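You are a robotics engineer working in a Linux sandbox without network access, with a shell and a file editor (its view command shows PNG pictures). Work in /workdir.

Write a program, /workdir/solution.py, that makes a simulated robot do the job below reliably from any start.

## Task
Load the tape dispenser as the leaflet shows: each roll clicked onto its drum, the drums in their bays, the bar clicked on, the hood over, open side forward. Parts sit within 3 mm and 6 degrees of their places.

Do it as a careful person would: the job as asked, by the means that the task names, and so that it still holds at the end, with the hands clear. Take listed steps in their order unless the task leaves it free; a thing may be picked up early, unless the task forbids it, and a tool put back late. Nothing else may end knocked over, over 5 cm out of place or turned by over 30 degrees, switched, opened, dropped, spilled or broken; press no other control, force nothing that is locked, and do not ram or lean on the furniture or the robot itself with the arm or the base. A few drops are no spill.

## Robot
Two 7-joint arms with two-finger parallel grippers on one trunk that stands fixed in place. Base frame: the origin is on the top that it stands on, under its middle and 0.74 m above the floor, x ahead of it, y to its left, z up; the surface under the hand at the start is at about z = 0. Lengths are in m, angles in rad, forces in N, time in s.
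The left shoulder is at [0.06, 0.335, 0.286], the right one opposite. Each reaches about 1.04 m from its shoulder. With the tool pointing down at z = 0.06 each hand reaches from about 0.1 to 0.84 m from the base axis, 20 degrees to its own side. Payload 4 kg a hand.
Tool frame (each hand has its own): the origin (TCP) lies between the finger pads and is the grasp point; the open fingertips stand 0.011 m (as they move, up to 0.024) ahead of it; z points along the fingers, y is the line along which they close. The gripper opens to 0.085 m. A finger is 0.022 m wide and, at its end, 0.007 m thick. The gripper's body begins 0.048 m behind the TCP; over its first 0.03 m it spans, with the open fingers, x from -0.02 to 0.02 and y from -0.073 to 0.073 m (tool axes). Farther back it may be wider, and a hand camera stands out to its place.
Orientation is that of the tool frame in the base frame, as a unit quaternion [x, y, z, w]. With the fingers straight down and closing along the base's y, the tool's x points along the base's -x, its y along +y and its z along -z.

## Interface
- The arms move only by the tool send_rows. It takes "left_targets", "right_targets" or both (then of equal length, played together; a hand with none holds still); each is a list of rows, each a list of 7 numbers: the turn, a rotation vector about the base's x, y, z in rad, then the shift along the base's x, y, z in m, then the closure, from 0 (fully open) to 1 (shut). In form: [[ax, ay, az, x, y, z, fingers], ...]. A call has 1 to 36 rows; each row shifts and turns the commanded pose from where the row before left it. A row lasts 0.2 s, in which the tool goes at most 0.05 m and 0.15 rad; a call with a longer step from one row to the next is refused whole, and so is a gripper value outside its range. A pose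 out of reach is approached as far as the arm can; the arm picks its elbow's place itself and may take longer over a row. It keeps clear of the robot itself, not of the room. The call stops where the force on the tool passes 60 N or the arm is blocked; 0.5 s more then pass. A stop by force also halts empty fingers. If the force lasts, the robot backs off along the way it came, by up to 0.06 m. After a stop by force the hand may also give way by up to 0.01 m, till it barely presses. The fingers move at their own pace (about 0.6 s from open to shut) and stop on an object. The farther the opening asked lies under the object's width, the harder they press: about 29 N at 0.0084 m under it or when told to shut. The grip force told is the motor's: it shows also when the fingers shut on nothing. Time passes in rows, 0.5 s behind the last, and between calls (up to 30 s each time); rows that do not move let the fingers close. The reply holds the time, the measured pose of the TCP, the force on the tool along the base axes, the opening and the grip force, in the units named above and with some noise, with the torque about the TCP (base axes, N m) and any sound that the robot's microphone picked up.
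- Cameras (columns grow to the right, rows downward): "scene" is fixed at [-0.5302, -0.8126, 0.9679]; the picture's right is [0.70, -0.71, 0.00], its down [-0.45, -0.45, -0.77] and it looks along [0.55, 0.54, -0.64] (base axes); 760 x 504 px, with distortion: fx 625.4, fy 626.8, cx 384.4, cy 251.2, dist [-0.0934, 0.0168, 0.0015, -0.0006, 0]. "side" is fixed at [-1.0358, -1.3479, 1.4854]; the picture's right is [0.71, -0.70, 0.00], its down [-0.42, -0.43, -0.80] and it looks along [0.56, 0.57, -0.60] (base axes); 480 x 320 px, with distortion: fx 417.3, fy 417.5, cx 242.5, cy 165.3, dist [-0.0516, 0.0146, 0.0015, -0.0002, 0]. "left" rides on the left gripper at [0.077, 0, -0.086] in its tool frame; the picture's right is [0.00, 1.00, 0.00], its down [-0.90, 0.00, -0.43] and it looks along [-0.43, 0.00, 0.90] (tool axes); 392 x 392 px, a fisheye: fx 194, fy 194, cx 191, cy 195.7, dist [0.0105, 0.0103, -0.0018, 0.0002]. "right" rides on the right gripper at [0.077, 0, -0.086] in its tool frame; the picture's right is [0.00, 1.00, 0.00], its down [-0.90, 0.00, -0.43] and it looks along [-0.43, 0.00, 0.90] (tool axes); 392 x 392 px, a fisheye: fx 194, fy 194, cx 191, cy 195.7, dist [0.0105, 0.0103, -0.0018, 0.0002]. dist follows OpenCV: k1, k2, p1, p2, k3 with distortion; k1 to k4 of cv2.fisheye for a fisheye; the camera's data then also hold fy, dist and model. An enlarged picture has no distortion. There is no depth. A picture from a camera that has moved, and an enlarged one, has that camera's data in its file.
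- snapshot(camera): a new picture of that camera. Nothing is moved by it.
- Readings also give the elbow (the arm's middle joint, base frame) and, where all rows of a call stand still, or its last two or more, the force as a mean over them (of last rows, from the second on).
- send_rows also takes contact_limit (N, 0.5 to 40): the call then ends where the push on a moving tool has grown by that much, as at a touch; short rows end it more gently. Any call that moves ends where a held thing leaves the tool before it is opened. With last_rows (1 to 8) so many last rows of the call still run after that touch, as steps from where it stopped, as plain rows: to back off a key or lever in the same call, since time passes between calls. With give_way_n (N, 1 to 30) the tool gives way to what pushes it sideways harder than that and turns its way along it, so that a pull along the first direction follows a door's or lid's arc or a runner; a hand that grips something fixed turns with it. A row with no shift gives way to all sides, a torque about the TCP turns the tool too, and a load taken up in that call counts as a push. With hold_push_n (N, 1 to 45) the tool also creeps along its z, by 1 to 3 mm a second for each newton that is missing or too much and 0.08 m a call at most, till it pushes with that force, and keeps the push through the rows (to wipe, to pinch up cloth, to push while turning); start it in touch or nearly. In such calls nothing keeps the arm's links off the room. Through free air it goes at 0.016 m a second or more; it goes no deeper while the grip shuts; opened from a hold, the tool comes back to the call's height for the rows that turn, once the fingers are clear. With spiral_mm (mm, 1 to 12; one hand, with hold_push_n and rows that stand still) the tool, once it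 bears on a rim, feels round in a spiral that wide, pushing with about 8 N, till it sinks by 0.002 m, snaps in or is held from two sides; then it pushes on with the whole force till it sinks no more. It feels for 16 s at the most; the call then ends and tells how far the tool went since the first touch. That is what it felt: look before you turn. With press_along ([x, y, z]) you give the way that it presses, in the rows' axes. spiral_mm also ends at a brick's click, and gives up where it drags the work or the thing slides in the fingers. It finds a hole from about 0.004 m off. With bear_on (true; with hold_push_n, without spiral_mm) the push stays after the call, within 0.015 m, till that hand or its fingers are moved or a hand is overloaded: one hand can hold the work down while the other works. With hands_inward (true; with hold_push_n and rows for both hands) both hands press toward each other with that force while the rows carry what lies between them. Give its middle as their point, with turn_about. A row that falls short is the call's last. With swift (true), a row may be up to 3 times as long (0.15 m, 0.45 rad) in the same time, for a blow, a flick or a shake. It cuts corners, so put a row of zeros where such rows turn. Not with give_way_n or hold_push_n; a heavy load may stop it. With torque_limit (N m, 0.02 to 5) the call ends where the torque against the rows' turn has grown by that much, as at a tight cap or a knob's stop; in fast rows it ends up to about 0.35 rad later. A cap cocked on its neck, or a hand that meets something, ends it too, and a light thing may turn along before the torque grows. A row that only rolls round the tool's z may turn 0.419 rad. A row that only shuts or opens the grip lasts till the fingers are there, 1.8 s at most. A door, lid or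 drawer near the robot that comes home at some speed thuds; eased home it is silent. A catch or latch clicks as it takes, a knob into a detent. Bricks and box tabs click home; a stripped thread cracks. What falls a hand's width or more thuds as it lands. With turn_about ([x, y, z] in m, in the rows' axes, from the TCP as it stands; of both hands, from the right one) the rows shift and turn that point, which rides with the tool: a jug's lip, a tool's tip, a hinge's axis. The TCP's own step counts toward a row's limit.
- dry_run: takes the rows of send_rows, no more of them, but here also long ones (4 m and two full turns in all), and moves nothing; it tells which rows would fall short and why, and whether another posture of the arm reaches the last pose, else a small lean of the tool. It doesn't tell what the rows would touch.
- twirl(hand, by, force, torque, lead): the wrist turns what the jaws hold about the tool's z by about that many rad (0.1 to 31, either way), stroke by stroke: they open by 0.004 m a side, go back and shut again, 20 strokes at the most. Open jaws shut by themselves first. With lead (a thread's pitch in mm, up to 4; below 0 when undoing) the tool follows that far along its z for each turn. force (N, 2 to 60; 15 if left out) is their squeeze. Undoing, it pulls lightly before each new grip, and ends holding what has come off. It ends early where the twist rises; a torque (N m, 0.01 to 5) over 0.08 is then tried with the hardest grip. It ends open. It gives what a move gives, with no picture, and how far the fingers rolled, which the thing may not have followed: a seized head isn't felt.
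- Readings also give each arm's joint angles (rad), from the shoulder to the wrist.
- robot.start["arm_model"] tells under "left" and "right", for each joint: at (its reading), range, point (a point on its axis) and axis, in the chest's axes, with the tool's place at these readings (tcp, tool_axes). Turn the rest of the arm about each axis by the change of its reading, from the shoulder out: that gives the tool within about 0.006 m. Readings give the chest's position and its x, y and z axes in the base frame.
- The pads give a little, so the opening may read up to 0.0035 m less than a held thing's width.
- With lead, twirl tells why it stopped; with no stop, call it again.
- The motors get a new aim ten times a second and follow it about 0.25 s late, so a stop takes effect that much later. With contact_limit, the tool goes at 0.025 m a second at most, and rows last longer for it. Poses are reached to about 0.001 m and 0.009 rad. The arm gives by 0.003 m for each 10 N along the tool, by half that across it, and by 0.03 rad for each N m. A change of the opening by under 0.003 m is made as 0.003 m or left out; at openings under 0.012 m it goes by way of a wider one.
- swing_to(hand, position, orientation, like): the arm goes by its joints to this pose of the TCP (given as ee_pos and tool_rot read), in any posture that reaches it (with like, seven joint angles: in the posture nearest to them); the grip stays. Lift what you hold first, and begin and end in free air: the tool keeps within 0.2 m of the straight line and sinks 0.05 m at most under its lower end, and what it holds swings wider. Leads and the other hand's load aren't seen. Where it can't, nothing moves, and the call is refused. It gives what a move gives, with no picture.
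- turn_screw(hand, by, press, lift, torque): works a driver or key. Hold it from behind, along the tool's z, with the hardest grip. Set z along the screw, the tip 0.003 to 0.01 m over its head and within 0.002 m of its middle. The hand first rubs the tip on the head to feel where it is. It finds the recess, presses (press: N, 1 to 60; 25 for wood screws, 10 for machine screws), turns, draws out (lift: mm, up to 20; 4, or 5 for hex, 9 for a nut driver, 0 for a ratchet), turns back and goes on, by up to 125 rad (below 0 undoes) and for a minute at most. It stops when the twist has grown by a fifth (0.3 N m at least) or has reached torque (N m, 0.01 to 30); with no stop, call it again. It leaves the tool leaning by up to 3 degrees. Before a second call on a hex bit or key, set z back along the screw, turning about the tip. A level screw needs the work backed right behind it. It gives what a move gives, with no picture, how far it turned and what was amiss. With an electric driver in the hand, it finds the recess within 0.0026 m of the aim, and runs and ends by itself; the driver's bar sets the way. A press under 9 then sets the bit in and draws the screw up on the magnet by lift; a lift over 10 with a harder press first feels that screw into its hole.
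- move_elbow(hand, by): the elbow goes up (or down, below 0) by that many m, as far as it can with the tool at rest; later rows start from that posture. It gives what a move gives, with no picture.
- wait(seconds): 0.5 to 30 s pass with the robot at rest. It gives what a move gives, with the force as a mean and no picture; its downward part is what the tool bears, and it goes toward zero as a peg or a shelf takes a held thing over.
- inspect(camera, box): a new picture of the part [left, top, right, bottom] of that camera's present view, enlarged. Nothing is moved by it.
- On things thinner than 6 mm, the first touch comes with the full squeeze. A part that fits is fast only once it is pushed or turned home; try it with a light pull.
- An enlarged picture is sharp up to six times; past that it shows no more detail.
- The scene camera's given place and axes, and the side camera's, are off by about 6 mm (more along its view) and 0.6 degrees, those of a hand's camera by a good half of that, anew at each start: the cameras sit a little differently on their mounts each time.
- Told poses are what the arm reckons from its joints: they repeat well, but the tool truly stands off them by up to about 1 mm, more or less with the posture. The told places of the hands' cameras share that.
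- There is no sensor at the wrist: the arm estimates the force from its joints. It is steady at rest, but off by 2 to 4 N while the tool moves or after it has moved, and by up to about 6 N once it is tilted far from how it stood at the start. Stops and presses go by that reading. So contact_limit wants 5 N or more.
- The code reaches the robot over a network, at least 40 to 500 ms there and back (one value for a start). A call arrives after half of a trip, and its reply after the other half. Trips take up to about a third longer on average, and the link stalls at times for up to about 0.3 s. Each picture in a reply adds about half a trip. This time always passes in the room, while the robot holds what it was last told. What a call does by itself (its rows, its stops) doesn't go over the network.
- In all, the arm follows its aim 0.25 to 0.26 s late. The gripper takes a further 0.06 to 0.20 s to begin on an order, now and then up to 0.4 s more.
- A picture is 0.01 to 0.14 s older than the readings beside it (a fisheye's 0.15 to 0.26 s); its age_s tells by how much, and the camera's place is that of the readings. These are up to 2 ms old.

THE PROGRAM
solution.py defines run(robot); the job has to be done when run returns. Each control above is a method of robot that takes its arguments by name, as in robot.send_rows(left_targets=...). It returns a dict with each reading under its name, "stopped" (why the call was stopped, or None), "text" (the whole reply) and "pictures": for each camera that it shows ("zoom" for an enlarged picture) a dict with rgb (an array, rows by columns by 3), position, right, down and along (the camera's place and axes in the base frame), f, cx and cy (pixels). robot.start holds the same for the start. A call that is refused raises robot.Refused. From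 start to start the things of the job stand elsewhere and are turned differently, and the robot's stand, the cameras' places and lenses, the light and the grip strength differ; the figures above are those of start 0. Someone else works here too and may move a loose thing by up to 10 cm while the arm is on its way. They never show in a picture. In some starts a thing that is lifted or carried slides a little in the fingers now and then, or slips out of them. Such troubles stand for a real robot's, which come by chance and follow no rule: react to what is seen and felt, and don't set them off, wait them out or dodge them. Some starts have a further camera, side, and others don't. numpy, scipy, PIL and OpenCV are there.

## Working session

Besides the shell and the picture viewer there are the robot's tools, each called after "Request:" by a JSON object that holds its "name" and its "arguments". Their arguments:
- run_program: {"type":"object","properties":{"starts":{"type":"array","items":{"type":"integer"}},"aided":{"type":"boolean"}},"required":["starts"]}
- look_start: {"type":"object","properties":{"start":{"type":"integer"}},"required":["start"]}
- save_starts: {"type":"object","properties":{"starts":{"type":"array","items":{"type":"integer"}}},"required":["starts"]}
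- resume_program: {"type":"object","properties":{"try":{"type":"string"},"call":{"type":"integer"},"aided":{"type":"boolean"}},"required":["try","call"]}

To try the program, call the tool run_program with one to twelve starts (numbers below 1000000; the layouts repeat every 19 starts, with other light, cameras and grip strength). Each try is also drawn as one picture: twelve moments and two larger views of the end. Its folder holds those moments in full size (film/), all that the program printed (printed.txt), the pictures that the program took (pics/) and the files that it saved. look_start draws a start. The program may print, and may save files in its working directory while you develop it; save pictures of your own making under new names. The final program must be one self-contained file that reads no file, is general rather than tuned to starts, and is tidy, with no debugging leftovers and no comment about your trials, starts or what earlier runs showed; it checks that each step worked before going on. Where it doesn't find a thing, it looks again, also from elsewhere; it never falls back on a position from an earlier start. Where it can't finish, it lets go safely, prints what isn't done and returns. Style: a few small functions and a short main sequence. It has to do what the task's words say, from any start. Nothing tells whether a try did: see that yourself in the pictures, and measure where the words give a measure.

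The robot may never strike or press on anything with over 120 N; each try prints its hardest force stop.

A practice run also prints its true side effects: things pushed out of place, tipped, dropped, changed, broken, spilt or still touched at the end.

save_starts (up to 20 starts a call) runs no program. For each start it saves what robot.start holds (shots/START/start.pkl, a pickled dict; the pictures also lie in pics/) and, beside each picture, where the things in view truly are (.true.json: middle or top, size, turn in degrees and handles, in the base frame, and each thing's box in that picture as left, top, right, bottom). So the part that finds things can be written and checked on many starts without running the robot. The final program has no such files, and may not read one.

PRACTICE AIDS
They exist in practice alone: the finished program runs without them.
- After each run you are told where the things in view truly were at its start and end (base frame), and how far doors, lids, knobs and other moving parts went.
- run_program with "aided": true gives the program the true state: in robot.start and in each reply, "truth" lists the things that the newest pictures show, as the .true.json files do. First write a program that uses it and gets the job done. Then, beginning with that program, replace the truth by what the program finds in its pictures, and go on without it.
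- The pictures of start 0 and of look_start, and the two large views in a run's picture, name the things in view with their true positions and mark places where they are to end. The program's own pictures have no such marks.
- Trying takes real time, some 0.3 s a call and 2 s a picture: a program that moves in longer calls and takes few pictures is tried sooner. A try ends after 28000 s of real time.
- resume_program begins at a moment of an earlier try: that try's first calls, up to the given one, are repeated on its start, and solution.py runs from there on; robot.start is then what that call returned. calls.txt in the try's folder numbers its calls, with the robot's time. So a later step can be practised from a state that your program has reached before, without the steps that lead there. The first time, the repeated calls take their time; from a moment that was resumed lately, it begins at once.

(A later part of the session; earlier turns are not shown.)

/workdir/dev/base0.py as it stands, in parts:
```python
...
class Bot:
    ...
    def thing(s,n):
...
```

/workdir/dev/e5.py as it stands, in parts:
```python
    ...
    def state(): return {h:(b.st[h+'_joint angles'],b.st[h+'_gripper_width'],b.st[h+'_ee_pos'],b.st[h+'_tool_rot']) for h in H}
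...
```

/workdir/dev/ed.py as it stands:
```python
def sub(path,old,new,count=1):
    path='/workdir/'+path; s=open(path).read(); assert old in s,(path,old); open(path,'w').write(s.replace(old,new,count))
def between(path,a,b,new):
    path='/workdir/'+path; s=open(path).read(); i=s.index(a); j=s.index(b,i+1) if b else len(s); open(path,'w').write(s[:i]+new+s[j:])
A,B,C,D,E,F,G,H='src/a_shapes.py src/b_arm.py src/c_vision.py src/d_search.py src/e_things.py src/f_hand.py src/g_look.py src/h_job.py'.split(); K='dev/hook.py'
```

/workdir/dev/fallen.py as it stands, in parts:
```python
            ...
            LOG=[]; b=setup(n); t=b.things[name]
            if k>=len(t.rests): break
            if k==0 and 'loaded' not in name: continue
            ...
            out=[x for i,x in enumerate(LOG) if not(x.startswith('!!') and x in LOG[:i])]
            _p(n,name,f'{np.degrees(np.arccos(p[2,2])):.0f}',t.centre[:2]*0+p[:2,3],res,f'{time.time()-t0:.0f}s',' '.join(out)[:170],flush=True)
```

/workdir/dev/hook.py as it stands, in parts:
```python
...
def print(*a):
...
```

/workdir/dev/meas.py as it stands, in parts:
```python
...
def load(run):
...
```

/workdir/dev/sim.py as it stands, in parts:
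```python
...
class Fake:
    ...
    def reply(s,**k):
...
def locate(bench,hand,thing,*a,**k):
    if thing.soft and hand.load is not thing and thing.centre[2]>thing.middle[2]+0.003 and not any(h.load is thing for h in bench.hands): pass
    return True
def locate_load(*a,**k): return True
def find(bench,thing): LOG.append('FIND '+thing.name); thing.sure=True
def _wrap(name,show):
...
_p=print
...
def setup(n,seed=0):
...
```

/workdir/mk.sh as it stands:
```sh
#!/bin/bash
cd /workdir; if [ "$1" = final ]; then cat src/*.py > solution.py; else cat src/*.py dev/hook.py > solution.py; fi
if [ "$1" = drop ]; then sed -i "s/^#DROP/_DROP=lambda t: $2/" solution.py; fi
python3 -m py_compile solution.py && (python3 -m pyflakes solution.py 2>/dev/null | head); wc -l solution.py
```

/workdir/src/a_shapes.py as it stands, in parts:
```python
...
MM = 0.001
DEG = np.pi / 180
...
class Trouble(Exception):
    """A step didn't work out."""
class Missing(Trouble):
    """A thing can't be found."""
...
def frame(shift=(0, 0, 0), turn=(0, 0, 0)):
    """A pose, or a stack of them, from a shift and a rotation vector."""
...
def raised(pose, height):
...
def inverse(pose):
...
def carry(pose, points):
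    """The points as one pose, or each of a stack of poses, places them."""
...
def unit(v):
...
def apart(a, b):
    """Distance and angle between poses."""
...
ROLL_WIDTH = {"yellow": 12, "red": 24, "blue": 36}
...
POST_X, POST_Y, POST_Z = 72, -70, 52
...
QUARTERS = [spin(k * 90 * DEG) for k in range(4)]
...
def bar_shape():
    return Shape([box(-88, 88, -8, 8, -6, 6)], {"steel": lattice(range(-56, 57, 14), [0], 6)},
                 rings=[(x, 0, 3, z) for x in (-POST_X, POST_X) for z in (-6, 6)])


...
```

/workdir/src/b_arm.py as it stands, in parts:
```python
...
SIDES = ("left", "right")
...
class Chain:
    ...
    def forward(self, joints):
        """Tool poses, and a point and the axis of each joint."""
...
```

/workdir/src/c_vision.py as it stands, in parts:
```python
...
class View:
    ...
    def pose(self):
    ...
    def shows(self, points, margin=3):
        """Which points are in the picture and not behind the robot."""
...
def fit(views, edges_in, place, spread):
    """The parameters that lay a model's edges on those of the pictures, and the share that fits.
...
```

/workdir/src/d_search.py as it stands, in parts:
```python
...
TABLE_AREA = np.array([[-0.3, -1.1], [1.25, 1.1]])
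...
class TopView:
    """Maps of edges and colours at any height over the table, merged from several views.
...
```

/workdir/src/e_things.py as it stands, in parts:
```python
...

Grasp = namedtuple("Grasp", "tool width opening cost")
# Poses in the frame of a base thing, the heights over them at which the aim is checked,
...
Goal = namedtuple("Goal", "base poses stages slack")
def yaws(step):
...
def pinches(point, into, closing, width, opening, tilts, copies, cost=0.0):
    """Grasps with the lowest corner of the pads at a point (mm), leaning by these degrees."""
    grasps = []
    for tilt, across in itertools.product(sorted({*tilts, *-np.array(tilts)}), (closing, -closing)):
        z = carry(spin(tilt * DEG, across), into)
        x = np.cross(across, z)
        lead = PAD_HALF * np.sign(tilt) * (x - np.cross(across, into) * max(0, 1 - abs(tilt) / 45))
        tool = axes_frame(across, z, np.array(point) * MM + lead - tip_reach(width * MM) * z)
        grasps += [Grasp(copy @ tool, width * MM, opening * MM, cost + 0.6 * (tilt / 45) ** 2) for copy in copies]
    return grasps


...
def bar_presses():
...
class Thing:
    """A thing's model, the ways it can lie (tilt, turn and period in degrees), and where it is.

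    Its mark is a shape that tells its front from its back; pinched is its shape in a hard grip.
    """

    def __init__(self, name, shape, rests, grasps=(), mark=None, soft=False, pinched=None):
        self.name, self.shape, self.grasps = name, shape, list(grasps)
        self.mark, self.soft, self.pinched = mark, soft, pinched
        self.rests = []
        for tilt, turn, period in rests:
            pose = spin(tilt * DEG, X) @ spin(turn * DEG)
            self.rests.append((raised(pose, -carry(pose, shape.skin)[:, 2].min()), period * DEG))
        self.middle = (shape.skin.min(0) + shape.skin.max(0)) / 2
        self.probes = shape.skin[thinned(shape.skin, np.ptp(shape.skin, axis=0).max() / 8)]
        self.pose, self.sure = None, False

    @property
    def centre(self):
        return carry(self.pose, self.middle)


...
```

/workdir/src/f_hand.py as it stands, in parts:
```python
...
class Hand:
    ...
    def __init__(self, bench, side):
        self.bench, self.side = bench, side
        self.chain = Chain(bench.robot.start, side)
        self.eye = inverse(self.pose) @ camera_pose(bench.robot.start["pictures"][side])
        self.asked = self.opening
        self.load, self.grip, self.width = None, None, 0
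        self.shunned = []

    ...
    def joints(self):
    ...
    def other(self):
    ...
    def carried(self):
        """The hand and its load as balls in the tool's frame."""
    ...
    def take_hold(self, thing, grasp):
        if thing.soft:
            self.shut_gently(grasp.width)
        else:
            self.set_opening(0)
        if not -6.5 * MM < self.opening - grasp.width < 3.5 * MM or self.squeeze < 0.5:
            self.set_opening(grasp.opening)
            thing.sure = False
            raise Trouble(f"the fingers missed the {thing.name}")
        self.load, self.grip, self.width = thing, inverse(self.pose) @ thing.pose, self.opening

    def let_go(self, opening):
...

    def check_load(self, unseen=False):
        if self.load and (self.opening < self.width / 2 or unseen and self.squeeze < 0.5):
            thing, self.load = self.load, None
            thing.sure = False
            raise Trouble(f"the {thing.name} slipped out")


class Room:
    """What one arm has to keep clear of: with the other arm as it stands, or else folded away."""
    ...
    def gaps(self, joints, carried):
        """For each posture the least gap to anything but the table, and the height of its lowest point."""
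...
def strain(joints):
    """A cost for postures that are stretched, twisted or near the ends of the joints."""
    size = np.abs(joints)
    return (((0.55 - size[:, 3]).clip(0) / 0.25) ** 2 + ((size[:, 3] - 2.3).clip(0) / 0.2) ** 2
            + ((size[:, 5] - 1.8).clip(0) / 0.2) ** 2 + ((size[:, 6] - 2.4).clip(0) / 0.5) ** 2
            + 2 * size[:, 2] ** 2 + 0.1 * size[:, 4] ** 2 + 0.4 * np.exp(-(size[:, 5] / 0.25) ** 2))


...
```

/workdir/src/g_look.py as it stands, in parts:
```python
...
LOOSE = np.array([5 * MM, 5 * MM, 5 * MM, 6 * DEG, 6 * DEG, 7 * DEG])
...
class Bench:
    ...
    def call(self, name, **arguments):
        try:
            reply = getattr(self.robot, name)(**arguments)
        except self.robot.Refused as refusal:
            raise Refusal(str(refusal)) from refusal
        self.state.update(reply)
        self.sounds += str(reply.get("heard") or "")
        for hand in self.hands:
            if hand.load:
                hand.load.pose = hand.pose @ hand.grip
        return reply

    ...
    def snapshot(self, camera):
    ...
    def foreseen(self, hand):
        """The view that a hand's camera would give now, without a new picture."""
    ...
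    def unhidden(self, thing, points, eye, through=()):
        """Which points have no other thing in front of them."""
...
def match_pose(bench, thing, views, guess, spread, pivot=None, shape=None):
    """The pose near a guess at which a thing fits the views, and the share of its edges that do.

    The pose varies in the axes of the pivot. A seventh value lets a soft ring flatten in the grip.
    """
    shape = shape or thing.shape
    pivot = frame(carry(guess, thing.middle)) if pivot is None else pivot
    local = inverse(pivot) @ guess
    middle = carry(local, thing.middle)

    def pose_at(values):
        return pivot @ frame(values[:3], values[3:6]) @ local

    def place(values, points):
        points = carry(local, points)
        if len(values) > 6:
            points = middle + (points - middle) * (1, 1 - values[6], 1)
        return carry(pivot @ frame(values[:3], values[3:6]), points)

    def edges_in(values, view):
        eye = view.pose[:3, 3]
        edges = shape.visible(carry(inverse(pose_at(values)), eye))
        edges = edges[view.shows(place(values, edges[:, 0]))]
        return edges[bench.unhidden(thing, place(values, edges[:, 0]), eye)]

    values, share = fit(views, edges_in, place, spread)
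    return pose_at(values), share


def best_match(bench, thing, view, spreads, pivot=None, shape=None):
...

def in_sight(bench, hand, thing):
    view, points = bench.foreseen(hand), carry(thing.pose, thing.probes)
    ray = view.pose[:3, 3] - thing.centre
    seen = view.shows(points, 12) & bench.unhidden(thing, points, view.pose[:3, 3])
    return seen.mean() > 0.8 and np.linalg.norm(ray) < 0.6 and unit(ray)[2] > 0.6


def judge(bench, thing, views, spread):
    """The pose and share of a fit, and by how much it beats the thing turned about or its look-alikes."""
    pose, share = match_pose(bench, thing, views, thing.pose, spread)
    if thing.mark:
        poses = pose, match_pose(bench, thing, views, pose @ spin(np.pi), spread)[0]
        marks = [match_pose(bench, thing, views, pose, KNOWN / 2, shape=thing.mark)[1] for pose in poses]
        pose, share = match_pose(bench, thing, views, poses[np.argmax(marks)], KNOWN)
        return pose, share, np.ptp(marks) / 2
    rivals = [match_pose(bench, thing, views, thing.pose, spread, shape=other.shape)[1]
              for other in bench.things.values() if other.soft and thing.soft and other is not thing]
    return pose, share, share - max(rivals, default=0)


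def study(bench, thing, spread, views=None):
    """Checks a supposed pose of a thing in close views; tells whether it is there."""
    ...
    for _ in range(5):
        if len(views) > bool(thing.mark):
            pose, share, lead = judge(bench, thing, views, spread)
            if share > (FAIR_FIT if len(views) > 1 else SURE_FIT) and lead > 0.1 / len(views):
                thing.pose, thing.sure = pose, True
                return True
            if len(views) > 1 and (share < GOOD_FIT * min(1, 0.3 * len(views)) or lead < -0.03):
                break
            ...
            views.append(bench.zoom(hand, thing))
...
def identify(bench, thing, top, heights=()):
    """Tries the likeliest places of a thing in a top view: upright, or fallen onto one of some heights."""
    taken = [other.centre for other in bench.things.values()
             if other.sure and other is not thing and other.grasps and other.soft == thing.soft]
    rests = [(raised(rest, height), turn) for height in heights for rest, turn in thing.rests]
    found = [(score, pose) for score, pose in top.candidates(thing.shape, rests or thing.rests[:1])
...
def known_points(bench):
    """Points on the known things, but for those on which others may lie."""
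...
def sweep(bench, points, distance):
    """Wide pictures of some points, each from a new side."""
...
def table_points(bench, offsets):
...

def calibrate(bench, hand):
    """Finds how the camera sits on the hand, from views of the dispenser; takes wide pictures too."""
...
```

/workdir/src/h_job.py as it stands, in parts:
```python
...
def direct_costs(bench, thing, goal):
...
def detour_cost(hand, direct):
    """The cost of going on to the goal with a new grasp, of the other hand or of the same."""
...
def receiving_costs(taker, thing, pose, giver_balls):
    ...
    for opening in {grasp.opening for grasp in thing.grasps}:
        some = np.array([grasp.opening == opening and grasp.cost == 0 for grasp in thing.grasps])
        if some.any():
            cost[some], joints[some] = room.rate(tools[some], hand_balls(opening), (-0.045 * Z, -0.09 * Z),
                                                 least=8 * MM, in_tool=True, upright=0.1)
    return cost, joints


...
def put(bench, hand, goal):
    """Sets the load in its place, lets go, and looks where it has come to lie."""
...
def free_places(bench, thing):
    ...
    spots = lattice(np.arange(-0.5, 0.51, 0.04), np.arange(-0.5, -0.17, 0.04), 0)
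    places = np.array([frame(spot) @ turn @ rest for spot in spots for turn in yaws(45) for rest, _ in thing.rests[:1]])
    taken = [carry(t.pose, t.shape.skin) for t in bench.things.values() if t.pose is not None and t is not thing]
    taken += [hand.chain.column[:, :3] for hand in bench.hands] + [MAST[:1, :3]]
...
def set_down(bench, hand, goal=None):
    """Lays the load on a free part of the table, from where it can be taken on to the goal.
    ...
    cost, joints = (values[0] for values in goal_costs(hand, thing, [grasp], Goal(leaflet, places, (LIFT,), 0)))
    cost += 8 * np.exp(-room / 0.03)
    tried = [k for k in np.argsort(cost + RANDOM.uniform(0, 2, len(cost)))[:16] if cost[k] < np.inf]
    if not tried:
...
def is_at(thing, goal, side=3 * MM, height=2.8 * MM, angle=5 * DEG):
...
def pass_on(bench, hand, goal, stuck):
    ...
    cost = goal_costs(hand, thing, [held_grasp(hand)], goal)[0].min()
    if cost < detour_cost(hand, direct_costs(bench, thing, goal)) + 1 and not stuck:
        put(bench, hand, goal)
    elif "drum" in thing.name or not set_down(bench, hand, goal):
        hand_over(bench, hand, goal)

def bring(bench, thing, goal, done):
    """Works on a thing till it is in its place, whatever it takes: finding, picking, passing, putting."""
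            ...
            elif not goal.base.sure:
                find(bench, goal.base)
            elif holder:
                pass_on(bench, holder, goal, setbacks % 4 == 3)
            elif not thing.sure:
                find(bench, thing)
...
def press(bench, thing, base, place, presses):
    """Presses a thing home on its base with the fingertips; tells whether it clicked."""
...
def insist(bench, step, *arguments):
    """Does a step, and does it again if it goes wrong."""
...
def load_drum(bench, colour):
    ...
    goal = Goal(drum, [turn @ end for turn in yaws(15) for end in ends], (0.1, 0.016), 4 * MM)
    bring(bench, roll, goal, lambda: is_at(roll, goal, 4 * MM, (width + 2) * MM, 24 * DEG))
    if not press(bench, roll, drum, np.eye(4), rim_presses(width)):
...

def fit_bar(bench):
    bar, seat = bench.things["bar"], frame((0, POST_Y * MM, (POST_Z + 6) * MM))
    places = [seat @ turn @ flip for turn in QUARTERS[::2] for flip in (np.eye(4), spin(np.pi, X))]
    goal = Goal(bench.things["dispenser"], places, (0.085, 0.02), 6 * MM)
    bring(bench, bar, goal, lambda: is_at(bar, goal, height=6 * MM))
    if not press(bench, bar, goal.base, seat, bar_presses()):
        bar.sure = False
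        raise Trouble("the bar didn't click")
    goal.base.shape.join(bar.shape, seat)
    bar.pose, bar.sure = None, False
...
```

```bash
cd /workdir; cat > /tmp/e1.py <<'E'
exec(open('/workdir/dev/ed.py').read())
sub(A,"rings=[(x, 0, 3, z) for x in (-POST_X, POST_X)","rings=[(x, 0, 3.6, z) for x in (-POST_X, POST_X)")
sub(E,'''    Its mark is a shape that tells its front from its back; pinched is its shape in a hard grip.
    """

    def __init__(self, name, shape, rests, grasps=(), mark=None, soft=False, pinched=None):
        self.name, self.shape, self.grasps = name, shape, list(grasps)
''','''    Its mark is a shape that tells its front from its back; pinched is its shape in a hard grip.
    Its twins are the turns after which it looks the same.
    """

    def __init__(self, name, shape, rests, grasps=(), mark=None, soft=False, pinched=None):
        self.name, self.kind, self.shape, self.grasps = name, name.split()[-1], shape, list(grasps)
''')
sub(E,'''        self.pose, self.sure = None, False

    @property''','''        self.twins = [np.eye(4)]
        if self.kind in ("roll", "bar"):
            self.twins.append(frame(2 * self.middle * Z, np.pi * X))
        self.pose, self.sure = None, False

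    @property''')
sub(F,"self.load, self.grip, self.width = None, None, 0\n","self.load, self.grip, self.width, self.felt = None, None, 0, None\n")
sub(F,'''        self.load, self.grip, self.width = thing, inverse(self.pose) @ thing.pose, self.opening
''','''        self.load, self.grip, self.width, self.felt = thing, inverse(self.pose) @ thing.pose, self.opening, thing.pose
''')
sub(F,'''    def check_load(self, unseen=False):
        if self.load and (self.opening < self.width / 2 or unseen and self.squeeze < 0.5):
            thing, self.load = self.load, None
            thing.sure = False
''','''    def track_load(self, squeeze_before):
        """Keeps up with the load's pose, and with the place where it was last felt."""
        self.load.pose = self.pose @ self.grip
        if max(squeeze_before, self.squeeze) > 0.5:
            self.felt = self.load.pose

    def check_load(self, unseen=False):
        if self.load and (self.opening < self.width / 2 or unseen and self.squeeze < 0.5):
            thing, self.load = self.load, None
            thing.pose, thing.sure = self.felt, False
''')
sub(G,'''        self.state.update(reply)
        self.sounds += str(reply.get("heard") or "")
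        for hand in self.hands:
            if hand.load:
                hand.load.pose = hand.pose @ hand.grip
''','''        squeezes = {hand: hand.squeeze for hand in self.hands if hand.load}
        self.state.update(reply)
        self.sounds += str(reply.get("heard") or "")
        for hand, squeeze in squeezes.items():
            hand.track_load(squeeze)
''')
sub(G,'''    values, share = fit(views, edges_in, place, spread)
    return pose_at(values), share
''','''    values, share = fit(views, edges_in, place, spread)
    sunk = -MM - carry(pose_at(values), thing.shape.skin)[:, 2].min()
    return raised(pose_at(values), max(sunk, 0) if thing.grasps else 0), share
''')
between(G,'def in_sight(','def judge(','''def share_in_view(bench, thing, pose, view):
    points = carry(pose, thing.probes)
    return np.mean(view.shows(points, 12) & bench.unhidden(thing, points, view.pose[:3, 3]))


def in_sight(bench, hand, thing):
    view = bench.foreseen(hand)
    ray = view.pose[:3, 3] - thing.centre
    return share_in_view(bench, thing, thing.pose, view) > 0.8 and np.linalg.norm(ray) < 0.6 and unit(ray)[2] > 0.6


''')
sub(G,'''            pose, share, lead = judge(bench, thing, views, spread)
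''','''            pose, share, lead = judge(bench, thing, views, spread)
            if max(share_in_view(bench, thing, pose, view) for view in views) < 0.4 or thing.mark and pose[2, 2] < 0.5:
                share = 0
''')
sub(G,'''    taken = [other.centre for other in bench.things.values()
             if other.sure and other is not thing and other.grasps and other.soft == thing.soft]
''','''    taken = [other.centre for other in bench.things.values() if other.sure and other.kind == thing.kind]
''')
between(G,'def find(','def calibrate(','''def find_nearby(bench, thing):
    if thing.centre[2] < 0.11 and study(bench, thing, LOOSE):
        return True
    spot, thing.pose = thing.centre * (1, 1, 0), None
    top = TopView(sweep(bench, [spot] * 4, 0.36), spot[:2] + [[-0.3], [0.3]], known_points(bench))
    return identify(bench, thing, top, (0, 0.016, 0.04, 0.07) if thing.grasps else (0,))


def find_anywhere(bench, thing):
    views = sweep(bench, table_points(bench, np.arange(-0.6, 0.7, 0.2)), 0.4)
    views += [bench.snapshot(camera) for camera in bench.mounts if camera not in SIDES]
    return identify(bench, thing, TopView(views, TABLE_AREA, known_points(bench)), (0, 0.016))


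def find(bench, thing):
    """Looks for a thing that isn't where it was: at that place, near it, then all over the table."""
    up, thing.sure = Z if thing.pose is None else thing.pose[:3, 2], False
    if not (thing.pose is not None and find_nearby(bench, thing) or find_anywhere(bench, thing)):
        raise Missing(f"the {thing.name} can't be found")
    thing.pose = max((thing.pose @ twin for twin in thing.twins), key=lambda pose: pose[:3, 2] @ up)


''')
sub(H,'''    places = np.array([frame(spot) @ turn @ rest for spot in spots for turn in yaws(45) for rest, _ in thing.rests[:1]])
''','''    rest = thing.rests[0][0] @ max(thing.twins, key=lambda twin: (thing.pose @ twin)[2, 2])
    places = np.array([frame(spot) @ turn @ rest for spot in spots for turn in yaws(45)])
''')
sub(H,'''    elif "drum" in thing.name or not set_down''','''    elif thing.kind == "drum" or not set_down''')
sub(H,'''                find(bench, goal.base)
''','''                find(bench, goal.base)
                if goal.base.pose[2, 2] < 0.97:
                    raise Missing(f"the {goal.base.name} has fallen over")
''')
sub(H,"is_at(roll, goal, 4 * MM, (width + 2) * MM, 24 * DEG)","is_at(roll, goal, 8 * MM, (width + 2) * MM, 30 * DEG)")
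between(H,'def fit_bar(','    goal.base.shape.join','''def fit_bar(bench):
    """Clicks the bar on. Its faces look alike, but it clicks only the right way up."""
    bar, seat = bench.things["bar"], frame((0, POST_Y * MM, (POST_Z + 6) * MM))
    goal = Goal(bench.things["dispenser"], [seat @ turn for turn in QUARTERS[::2]], (0.085, 0.02), 6 * MM)
    bring(bench, bar, goal, lambda: is_at(bar, goal, height=6 * MM))
    if not press(bench, bar, goal.base, seat, bar_presses()):
        bar.pose, bar.sure = bar.pose @ bar.twins[1], False
        raise Trouble("the bar didn't click, and is to be turned over")
''')
sub('dev/fallen.py',"t.centre[:2]*0+p[:2,3]","p[:2,3]")
E
python3 /tmp/e1.py; export OMP_NUM_THREADS=1 OPENBLAS_NUM_THREADS=1; timeout 500 python3 dev/sim.py "[15]" | cut -c1-600
```

```text
15 FAIL stuck 214s | yellow L0 v0 | 12 L0 v0 pl0 | +yellow L0 > R92 v5 | 24 L0 v0 pl0 | +red L0 > R92 v5 | 36 R0 v0 pl0 | +blue L0 > R46 v5 | bar | hood R0 down !!no free way for the right arm down down down down down
```

```bash
cd /workdir; python3 - <<'E'
import pickle,numpy as np
L=pickle.load(open('dev/layouts.pkl','rb'))
for k,v in L[15].items(): print(k,v)
E
```

```text
bench tape dispenser ([0.297, 0.162, 0.042], 130.0, 0.0)
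yellow drum ([0.445, 0.385, 0.019], -82.0, 0.0)
red drum ([0.579, 0.287, 0.029], -138.0, 0.004)
blue drum ([0.503, 0.219, 0.035], -138.0, 0.004)
clear dust hood ([0.11, -0.069, 0.068], 49.0, 0.0)
narrow tape roll ([0.468, 0.575, 0.006], -109.0, 0.0)
medium tape roll ([0.291, 0.423, 0.012], 114.0, 0.0)
wide tape roll ([0.039, 0.142, 0.018], 64.0, 0.0)
tape rest bar ([0.023, -0.164, 0.006], 140.0, 0.0)
leaflet ([0.4, -0.093, 0.133], -135.0, 0.0)
loading board ([0.579, 0.287, 0.007], -138.0, 0.0)
```

View /workdir/view/lay.png

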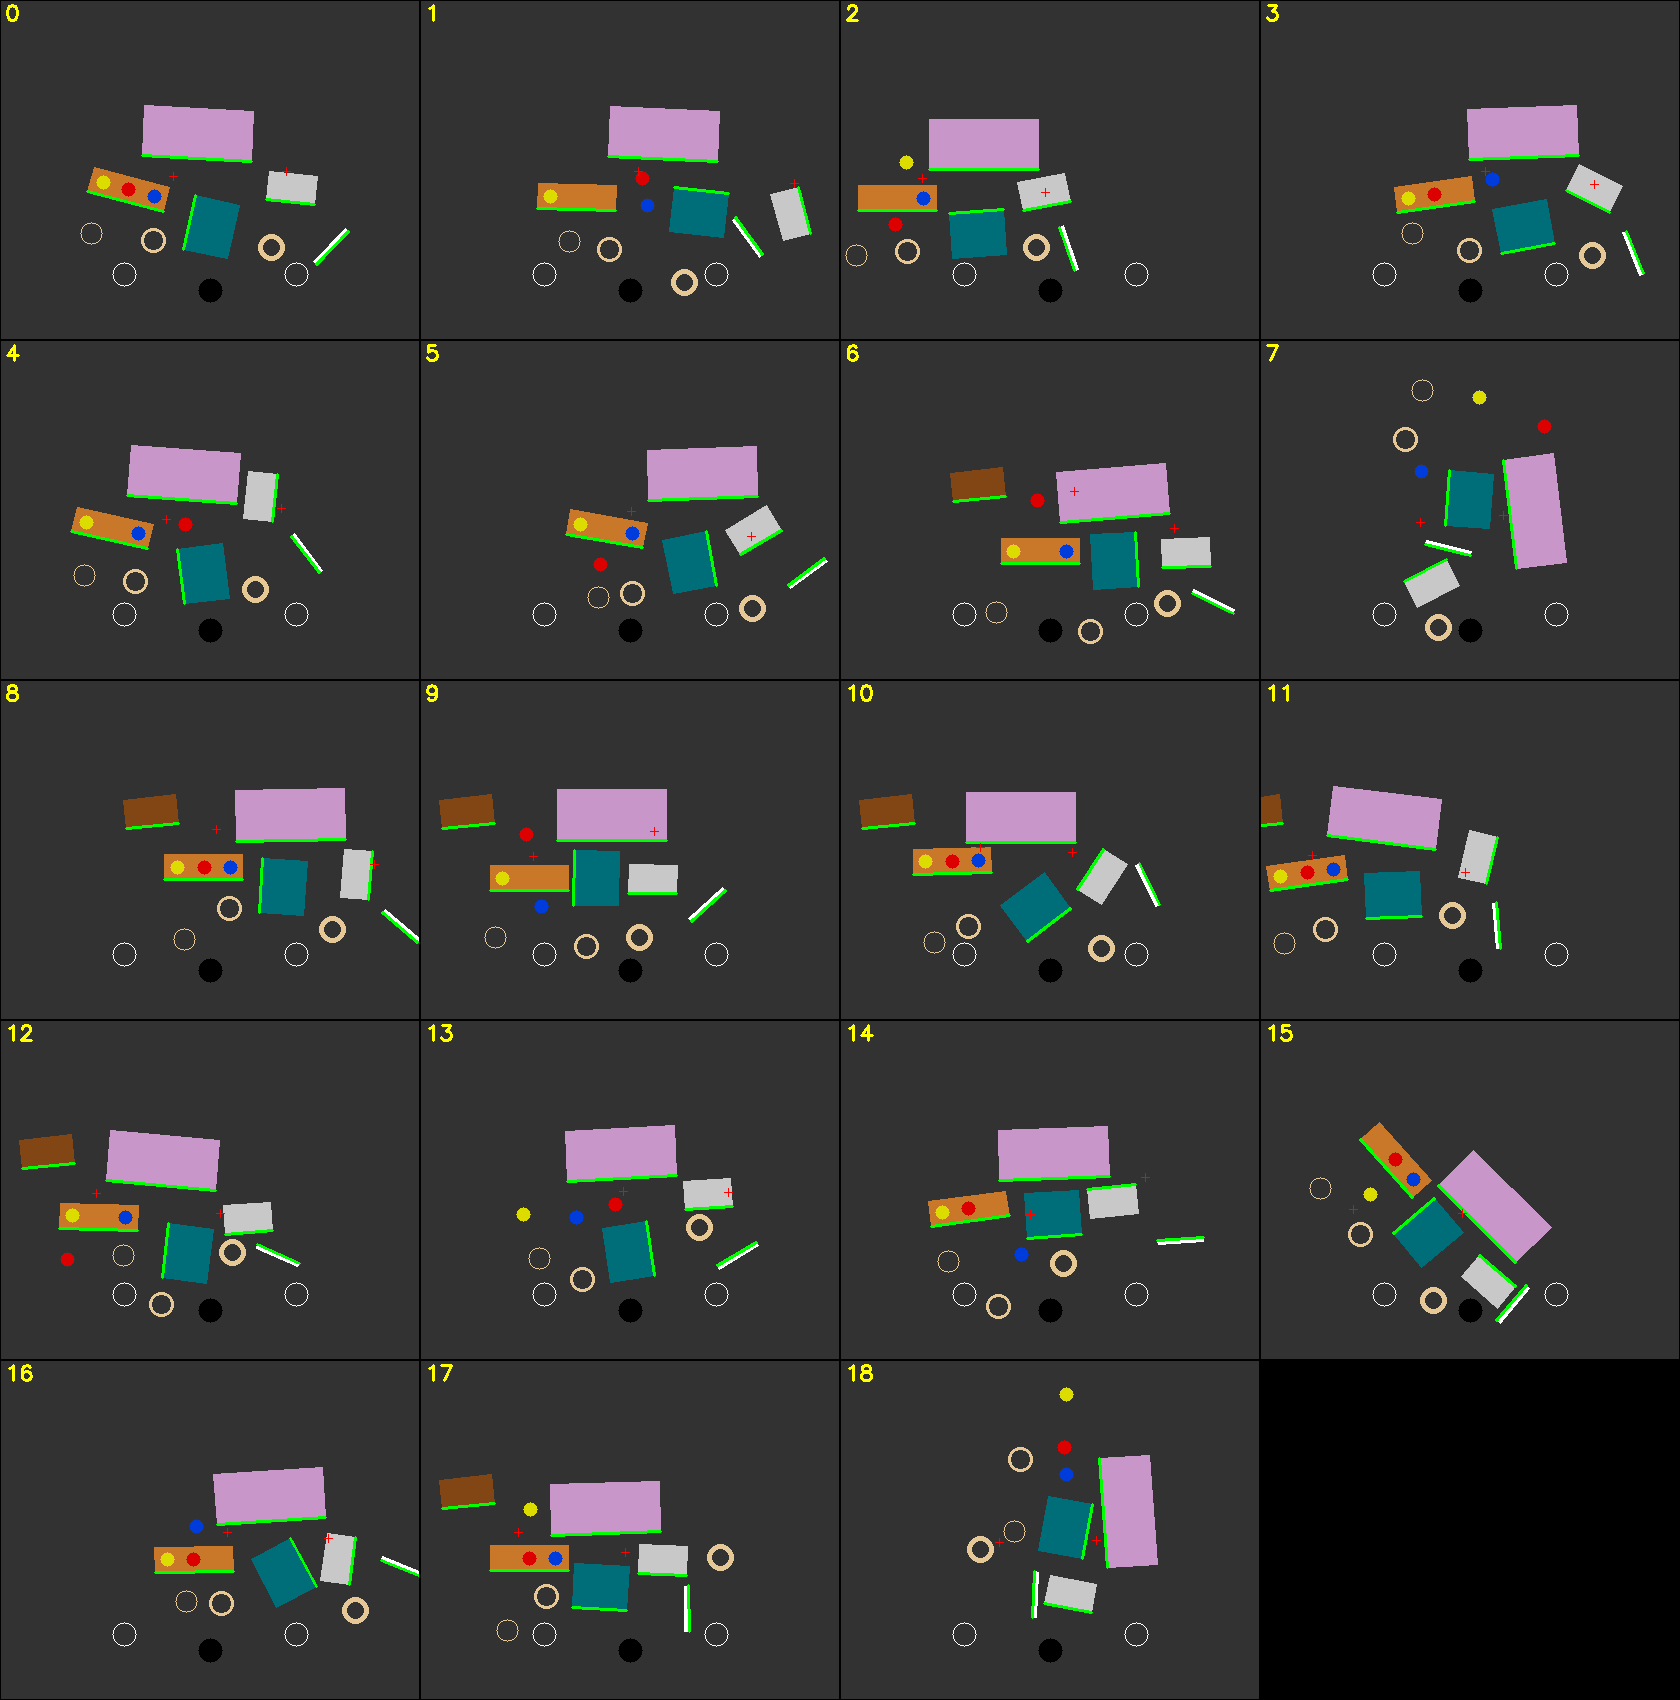

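```bash
cd /workdir; cat > /tmp/d15.py <<'E'
import sys; sys.argv=['x']; __name__='x'
exec(open('/workdir/dev/sim.py').read())
LOG=[]; b=setup(15)
for c,w in ROLL_WIDTH.items():
    for x in(f'{c} drum',f'{w} mm roll'): b.things[x].pose=None; b.things[x].sure=False
_r=Room.route
def route(self,goal):
    r=_r(self,goal)
    if r is None or self.hand.load:
        _p(self.hand.side,self.hand.joints,goal,self.gaps(np.array([self.hand.joints,goal]),self.hand.carried()),None if r is None else len(r), self.hand.pose[:3,3], self.hand.chain.forward(goal)[0][0,:3,3], self.hand.other.joints)
    return r
Room.route=route
try: insist(b,fit_bar)
except RuntimeError: pass
_p(LOG)
E
export OMP_NUM_THREADS=1 OPENBLAS_NUM_THREADS=1; timeout 500 python3 /tmp/d15.py | cut -c1-330
```

```text
left [ 1.44  0.26  0.    1.67 -0.    1.21 -0.73] [-0.44  0.41  0.    1.45 -0.    1.28 -0.34] (array([0.02, 0.06]), array([0.13, 0.13])) 2 [ 0.11 -0.07  0.27] [0.48 0.53 0.27] [ 0.3  -0.35  0.    1.65  0.    1.84  2.29]
left [ 1.64  0.58 -0.    1.56 -0.    1.    2.2 ] [ 0.4   0.22 -0.    2.13 -0.    0.79  0.48] (array([0.06, 0.06]), array([0.13, 0.13])) 1 [ 0.02 -0.16  0.16] [0.35 0.21 0.16] [ 0.3  -0.35  0.    1.65  0.    1.84  2.29]
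['| bar', '| hood', 'L0', 'down', 'v0', '| bar', 'L0', 'v0', 'pl0']
```

```bash
cd /workdir; cat > /tmp/d15.py <<'E'
import sys; sys.argv=['x']; __name__='x'
exec(open('/workdir/dev/sim.py').read())
LOG=[]; b=setup(15)
_r=Room.route
def route(self,goal):
    r=_r(self,goal)
    if r is None:
        _p(self.hand.side,self.hand.joints,goal,self.gaps(np.array([self.hand.joints,goal]),self.hand.carried()),None if r is None else len(r), self.hand.pose[:3,3], self.hand.chain.forward(goal)[0][0,:3,3], self.hand.other.joints)
    return r
Room.route=route
try:
    for st in [(fill_bay,c) for c in ROLL_WIDTH]+[(fit_bar,),(fit_hood,)]: insist(b,*st)
except RuntimeError: pass
_p(LOG[-16:])
E
export OMP_NUM_THREADS=1 OPENBLAS_NUM_THREADS=1; timeout 500 python3 /tmp/d15.py | cut -c1-330
```

```text
right [ 1.38 -0.06  0.    2.03  0.    1.17 -2.09] [ 2.59  0.25  0.    1.68  0.    1.21 -1.02] (array([0.02, 0.06]), array([0.13, 0.13])) None [ 0.11 -0.07  0.27] [-0.28 -0.12  0.27] [-0.3  -0.1   0.    1.65  0.    1.59 -1.19]
right [ 1.38 -0.08  0.    1.97  0.    1.25 -2.09] [2.5  0.14 0.   1.82 0.   1.18 0.64] (array([0.03, 0.06]), array([0.15, 0.13])) None [ 0.11 -0.07  0.3 ] [-0.22 -0.12  0.27] [-0.3  -0.1   0.    1.65  0.    1.59 -1.19]
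right [ 1.38 -0.08  0.    1.97  0.    1.25 -2.09] [ 2.47  0.32  0.    1.58  0.    1.24 -2.47] (array([0.03, 0.06]), array([0.15, 0.13])) None [ 0.11 -0.07  0.3 ] [-0.28 -0.06  0.27] [-0.3  -0.1   0.    1.65  0.    1.59 -1.19]
right [ 1.38 -0.08  0.    1.97  0.    1.25 -2.09] [ 2.64  0.07  0.    1.9   0.    1.17 -1.86] (array([0.03, 0.06]), array([0.15, 0.13])) None [ 0.11 -0.07  0.3 ] [-0.22 -0.18  0.27] [-0.3  -0.1   0.    1.65  0.    1.59 -1.19]
right [ 1.38 -0.08  0.    1.97  0.    1.25 -2.09] [2.57 0.34 0.   1.56 0.   1.24 2.15] (array([0.03, 0.06]), array([0.15, 0.13])) None [ 0.11 -0.07  0.3 ] [-0.31 -0.09  0.27] [-0.3  -0.1   0.    1.65  0.    1.59 -1.19]
right [ 1.38 -0.08  0.    1.97  0.    1.25 -2.09] [ 2.68 -0.01  0.    1.99  0.    1.16  1.24] (array([0.03, 0.06]), array([0.15, 0.13])) None [ 0.11 -0.07  0.3 ] [-0.19 -0.21  0.27] [-0.3  -0.1   0.    1.65  0.    1.59 -1.19]
['v5', '| bar', '| hood', 'R0', 'down', '!!no free way for the right arm', 'down', '!!no free way for the right arm', 'down', '!!no free way for the right arm', 'down', '!!no free way for the right arm', 'down', '!!no free way for the right arm', 'down', '!!no free way for the right arm']
```

```bash
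cd /workdir; cat > /tmp/e2.py <<'E'
exec(open('/workdir/dev/ed.py').read())
sub(F,'''    """A cost for postures that are stretched, twisted or near the ends of the joints."""
    size = np.abs(joints)
    return (((0.55 - size[:, 3]).clip(0) / 0.25) ** 2 + ((size[:, 3] - 2.3).clip(0) / 0.2) ** 2
            + ((size[:, 5] - 1.8).clip(0) / 0.2) ** 2 + ((size[:, 6] - 2.4).clip(0) / 0.5) ** 2
            + 2 * size[:, 2] ** 2 + 0.1 * size[:, 4] ** 2 + 0.4 * np.exp(-(size[:, 5] / 0.25) ** 2))
''','''    """A cost for postures that are stretched, twisted, behind the mast or near the ends of the joints."""
    size = np.abs(joints)
    excess = np.array([(joints[:, 0] - 1.85) / 0.25, (0.55 - size[:, 3]) / 0.25, (size[:, 3] - 2.3) / 0.2,
                       (size[:, 5] - 1.8) / 0.2, (size[:, 6] - 2.4) / 0.5])
    return (np.sum(excess.clip(0) ** 2, 0) + 2 * size[:, 2] ** 2 + 0.1 * size[:, 4] ** 2
            + 0.4 * np.exp(-(size[:, 5] / 0.25) ** 2))
''')
sub(H,"    cost += 8 * np.exp(-room / 0.03)\n","    cost += 8 * np.exp(-room / 0.03) + 3 * apart(leaflet.pose @ places, thing.pose)[0]\n")
sub(H,'''grasp.opening == opening and grasp.cost == 0 for grasp in thing.grasps])''','''grasp.opening == opening and grasp.square for grasp in thing.grasps])''')
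sub(E,'''Grasp = namedtuple("Grasp", "tool width opening cost")''','''Grasp = namedtuple("Grasp", "tool width opening cost square")''')
sub(E,'''        grasps += [Grasp(copy @ tool, width * MM, opening * MM, cost + 0.6 * (tilt / 45) ** 2) for copy in copies]
''','''        grasps += [Grasp(copy @ tool, width * MM, opening * MM, cost + 0.6 * (tilt / 45) ** 2, tilt == 0)
                   for copy in copies]
''')
sub(H,'''least=8 * MM, in_tool=True, upright=0.1)
    return cost, joints
''','''least=8 * MM, in_tool=True, upright=0.1)
    return cost + [grasp.cost for grasp in thing.grasps], joints
''')
sub('dev/fallen.py',"if k>=len(t.rests): break","if name=='bar' and k==2: t.rests.append((t.rests[0][0]@t.twins[1],0))\n            if k>=len(t.rests): break")
E
python3 /tmp/e2.py; export OMP_NUM_THREADS=1 OPENBLAS_NUM_THREADS=1; (timeout 560 python3 dev/sim.py "[15]" | cut -c1-600) & timeout 560 python3 dev/fallen.py "range(0,19,2)" bar; wait
```

```text
0 bar 90 [0.26 0.23] OK 6s | bar R0 down > L80 v0 pr0
0 bar 180 [ 0.25 -0.29] FAIL stuck 41s | bar L15 down v15 | bar !!no way to carry the bar to its place FIND bar | bar FIND bar | bar FIND bar | bar FIND bar | bar FIND bar | bar
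2 bar 90 [0.38 0.29] OK 6s | bar L0 down > R80 v0 pr0
15 OK 65s | yellow L0 v0 | 12 L0 v0 pl0 | +yellow L0 > R92 v5 | 24 L0 v0 pl0 | +red L0 > R92 v5 | 36 R0 v0 pl0 | +blue L0 > R46 v5 | bar | hood R0 down v0 | bar L0 v0 pr0 | hood R0 v0
2 bar 180 [0.07 0.57] FAIL stuck 28s | bar L15 down v15 | bar !!no way to carry the bar to its place FIND bar | bar FIND bar | bar FIND bar | bar FIND bar | bar FIND bar | bar
4 bar 90 [ 0.26 -0.23] OK 6s | bar L0 down > R80 v0 pr0
4 bar 180 [ 0.31 -0.23] FAIL stuck 36s | bar L0 down v0 | bar !!no way to carry the bar to its place FIND bar | bar FIND bar | bar FIND bar | bar FIND bar | bar FIND bar | bar
6 bar 90 [ 0.07 -0.51] OK 6s | bar R30 down > L45 v0 pl15
6 bar 180 [0.07 0.02] FAIL stuck 18s | bar !!no way to carry the bar to its place FIND bar | bar FIND bar | bar FIND bar | bar FIND bar | bar FIND bar | bar
8 bar 90 [ 0.16 -0.06] OK 4s | bar L0 down > R80 v0 pl0
8 bar 180 [ 0.13 -0.18] FAIL stuck 31s | bar L15 down v15 | bar !!no way to carry the bar to its place FIND bar | bar FIND bar | bar FIND bar | bar FIND bar | bar FIND bar | bar
10 bar 90 [0.27 0.4 ] OK 5s | bar L15 down > R80 v0 pl0
10 bar 180 [ 0.2  -0.17] FAIL stuck 27s | bar L15 down v15 | bar !!no way to carry the bar to its place FIND bar | bar FIND bar | bar FIND bar | bar FIND bar | bar FIND bar | bar
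12 bar 90 [0.16 0.41] OK 5s | bar L45 down > R80 v0 pr0
12 bar 180 [0.44 0.58] FAIL stuck 27s | bar L0 down v0 | bar !!no way to carry the bar to its place FIND bar | bar FIND bar | bar FIND bar | bar FIND bar | bar FIND bar | bar
14 bar 90 [ 0.24 -0.29] OK 6s | bar L0 down > R80 v0 pl0
14 bar 180 [ 0.22 -0.4 ] FAIL stuck 37s | bar R30 down v30 | bar !!no way to carry the bar to its place FIND bar | bar FIND bar | bar FIND bar | bar FIND bar | bar FIND bar | bar
16 bar 90 [ 0.35 -0.63] FAIL stuck 37s | bar R0 down > L80 down v0 | bar !!no way to carry the bar to its place FIND bar | bar FIND bar | bar FIND bar | bar FIND bar | bar FIND bar | bar
16 bar 180 [ 0.24 -0.65] FAIL stuck 27s | bar R0 down v0 | bar !!no way to carry the bar to its place FIND bar | bar FIND bar | bar FIND bar | bar FIND bar | bar FIND bar | bar
18 bar 90 [0.17 0.13] OK 6s | bar R0 down > L45 v0 pr0
18 bar 180 [0.22 0.14] FAIL stuck 47s | bar R0 down v0 | bar !!no way to carry the bar to its place FIND bar | bar FIND bar | bar FIND bar | bar FIND bar | bar FIND bar | bar
```

```bash
cd /workdir; cat > /tmp/e3.py <<'E'
exec(open('/workdir/dev/ed.py').read())
sub(H,'''    if cost < detour_cost(hand, direct_costs(bench, thing, goal)) + 1 and not stuck:
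        put(bench, hand, goal)
    elif thing.kind == "drum" or not set_down(bench, hand, goal):
''','''    needs_turning = thing.kind == "drum" or thing.kind == "bar" and hand.grip[2, 2] > -0.3
    if cost < detour_cost(hand, direct_costs(bench, thing, goal)) + 1 and not stuck:
        put(bench, hand, goal)
    elif needs_turning or not set_down(bench, hand, goal):
''')
sub('dev/sim.py','''    if thing.soft and hand.load is not thing and thing.centre[2]>thing.middle[2]+0.003 and not any(h.load is thing for h in bench.hands): pass
''','''    if not any(h.load is thing for h in bench.hands): thing.pose=raised(thing.pose,max(0,-carry(thing.pose,thing.shape.skin)[:,2].min()))
''')
E
python3 /tmp/e3.py; export OMP_NUM_THREADS=1 OPENBLAS_NUM_THREADS=1; (timeout 560 python3 dev/fallen.py "range(1,19,2)" bar >/tmp/f1.txt) & timeout 560 python3 dev/fallen.py "range(0,19,2)" bar > /tmp/f2.txt; wait; cat /tmp/f1.txt /tmp/f2.txt | cut -c1-130
```

```text
1 bar 90 [ 0.19 -0.47] OK 9s | bar L15 > R80 v0 pr0
1 bar nan [ 0.15 -0.07] OK 13s | bar L15 > R45 > L80 v0 pr0
3 bar 90 [0.23 0.09] OK 4s | bar R0 > L45 v0 pl15
3 bar 180 [ 0.22 -0.58] OK 27s | bar R0 > L80 > R80 > L80 > R80 down v0 | bar R30 v30 pl15
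5 bar 90 [ 0.12 -0.22] OK 5s | bar L15 > R80 v0 pl0
5 bar 180 [ 0.35 -0.69] OK 9s | bar R0 > L80 > R80 v0 pl0
7 bar 90 [ 0.34 -0.08] OK 13s | bar L0 > R90 > L80 > R80 v0 pl0
7 bar 180 [0.79 0.11] OK 10s | bar L15 > R80 > L80 v0 pr0
9 bar 90 [ 0.2  -0.23] OK 8s | bar L0 > R80 v0 pl0
9 bar 180 [ 0.42 -0.24] OK 13s | bar R30 > L80 > R80 v0 pl0
11 bar 90 [0.19 0.76] OK 6s | bar L0 > R80 v0 pr15
11 bar 180 [0.18 0.73] OK 26s | bar L0 > R45 > L80 > R80 > L45 down v0 | bar R15 v15 pr15
13 bar 90 [ 0.11 -0.08] OK 7s | bar L0 > R80 v0 pr0
13 bar 180 [ 0.22 -0.37] OK 9s | bar L15 > R80 > L45 v0 pr0
15 bar 90 [-0.03 -0.2 ] OK 14s | bar L15 > R90 v0 pl0
15 bar 180 [-0.08 -0.06] FAIL stuck 24s | bar !!no way to carry the bar to its place FIND bar | bar FIND bar | bar FIND bar | bar 
17 bar 90 [ 0.11 -0.2 ] OK 8s | bar L0 > R80 v0 pr0
17 bar 180 [0.12 0.19] OK 10s | bar R15 > L80 > R80 v0 pr0
0 bar 90 [0.26 0.23] OK 8s | bar R0 > L80 v0 pl0
0 bar 180 [ 0.25 -0.29] OK 9s | bar L15 > R80 > L45 v0 pl0
2 bar 90 [0.38 0.29] OK 6s | bar L0 > R80 v0 pr0
2 bar 180 [0.07 0.57] OK 9s | bar L15 > R45 > L80 v0 pr0
4 bar 90 [ 0.26 -0.23] OK 6s | bar L0 > R80 v0 pr0
4 bar 180 [ 0.31 -0.23] OK 9s | bar L0 > R80 > L80 v0 pr0
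6 bar 90 [ 0.07 -0.51] OK 10s | bar R30 > L80 v0 pl15
6 bar 180 [0.07 0.02] FAIL stuck 20s | bar !!no way to carry the bar to its place FIND bar | bar FIND bar | bar FIND bar | bar FIN
8 bar 90 [ 0.16 -0.06] OK 6s | bar L0 > R80 v0 pl0
8 bar 180 [ 0.13 -0.18] OK 9s | bar L15 > R80 > L80 v0 pr0
10 bar 90 [0.27 0.4 ] OK 6s | bar L15 > R80 v0 pl0
10 bar 180 [ 0.2  -0.17] OK 14s | bar L15 > R80 > L80 v0 pl0
12 bar 90 [0.16 0.41] OK 7s | bar L45 > R80 v0 pr0
12 bar 180 [0.44 0.58] OK 12s | bar L0 > R80 > L80 v0 pr0
14 bar 90 [ 0.24 -0.29] OK 7s | bar L0 > R80 v0 pl0
14 bar 180 [ 0.22 -0.4 ] OK 11s | bar R30 > L80 > R80 v0 pl0
16 bar 90 [ 0.35 -0.63] OK 23s | bar R0 > L45 > R45 > L80 down v0 | bar R15 v15 pr0
16 bar 180 [ 0.24 -0.65] OK 9s | bar R0 > L80 > R80 v0 pr0
18 bar 90 [0.17 0.13] OK 7s | bar R0 > L80 v0 pr0
18 bar 180 [0.22 0.14] OK 10s | bar R0 > L80 > R80 v0 pl0/workdir/dev/fallen.py:23: RuntimeWarning: invalid value encountered in arccos
  _p(n,name,f'{np.degrees(np.arccos(p[2,2])):.0f}',p[:2,3],res,f'{time.time()-t0:.0f}s',' '.join(out)[:170],flush=True)
```

```bash
cd /workdir; sed -i 's/np.arccos(p\[2,2\])/np.arccos(p[2,2].clip(-1,1))/' dev/fallen.py; ./mk.sh; export OMP_NUM_THREADS=1 OPENBLAS_NUM_THREADS=1; nohup python3 dev/fallen.py "[0,1,2,7,11,15]" drum roll > /tmp/f1.txt 2>&1 &
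```

```text
2017 solution.py
```

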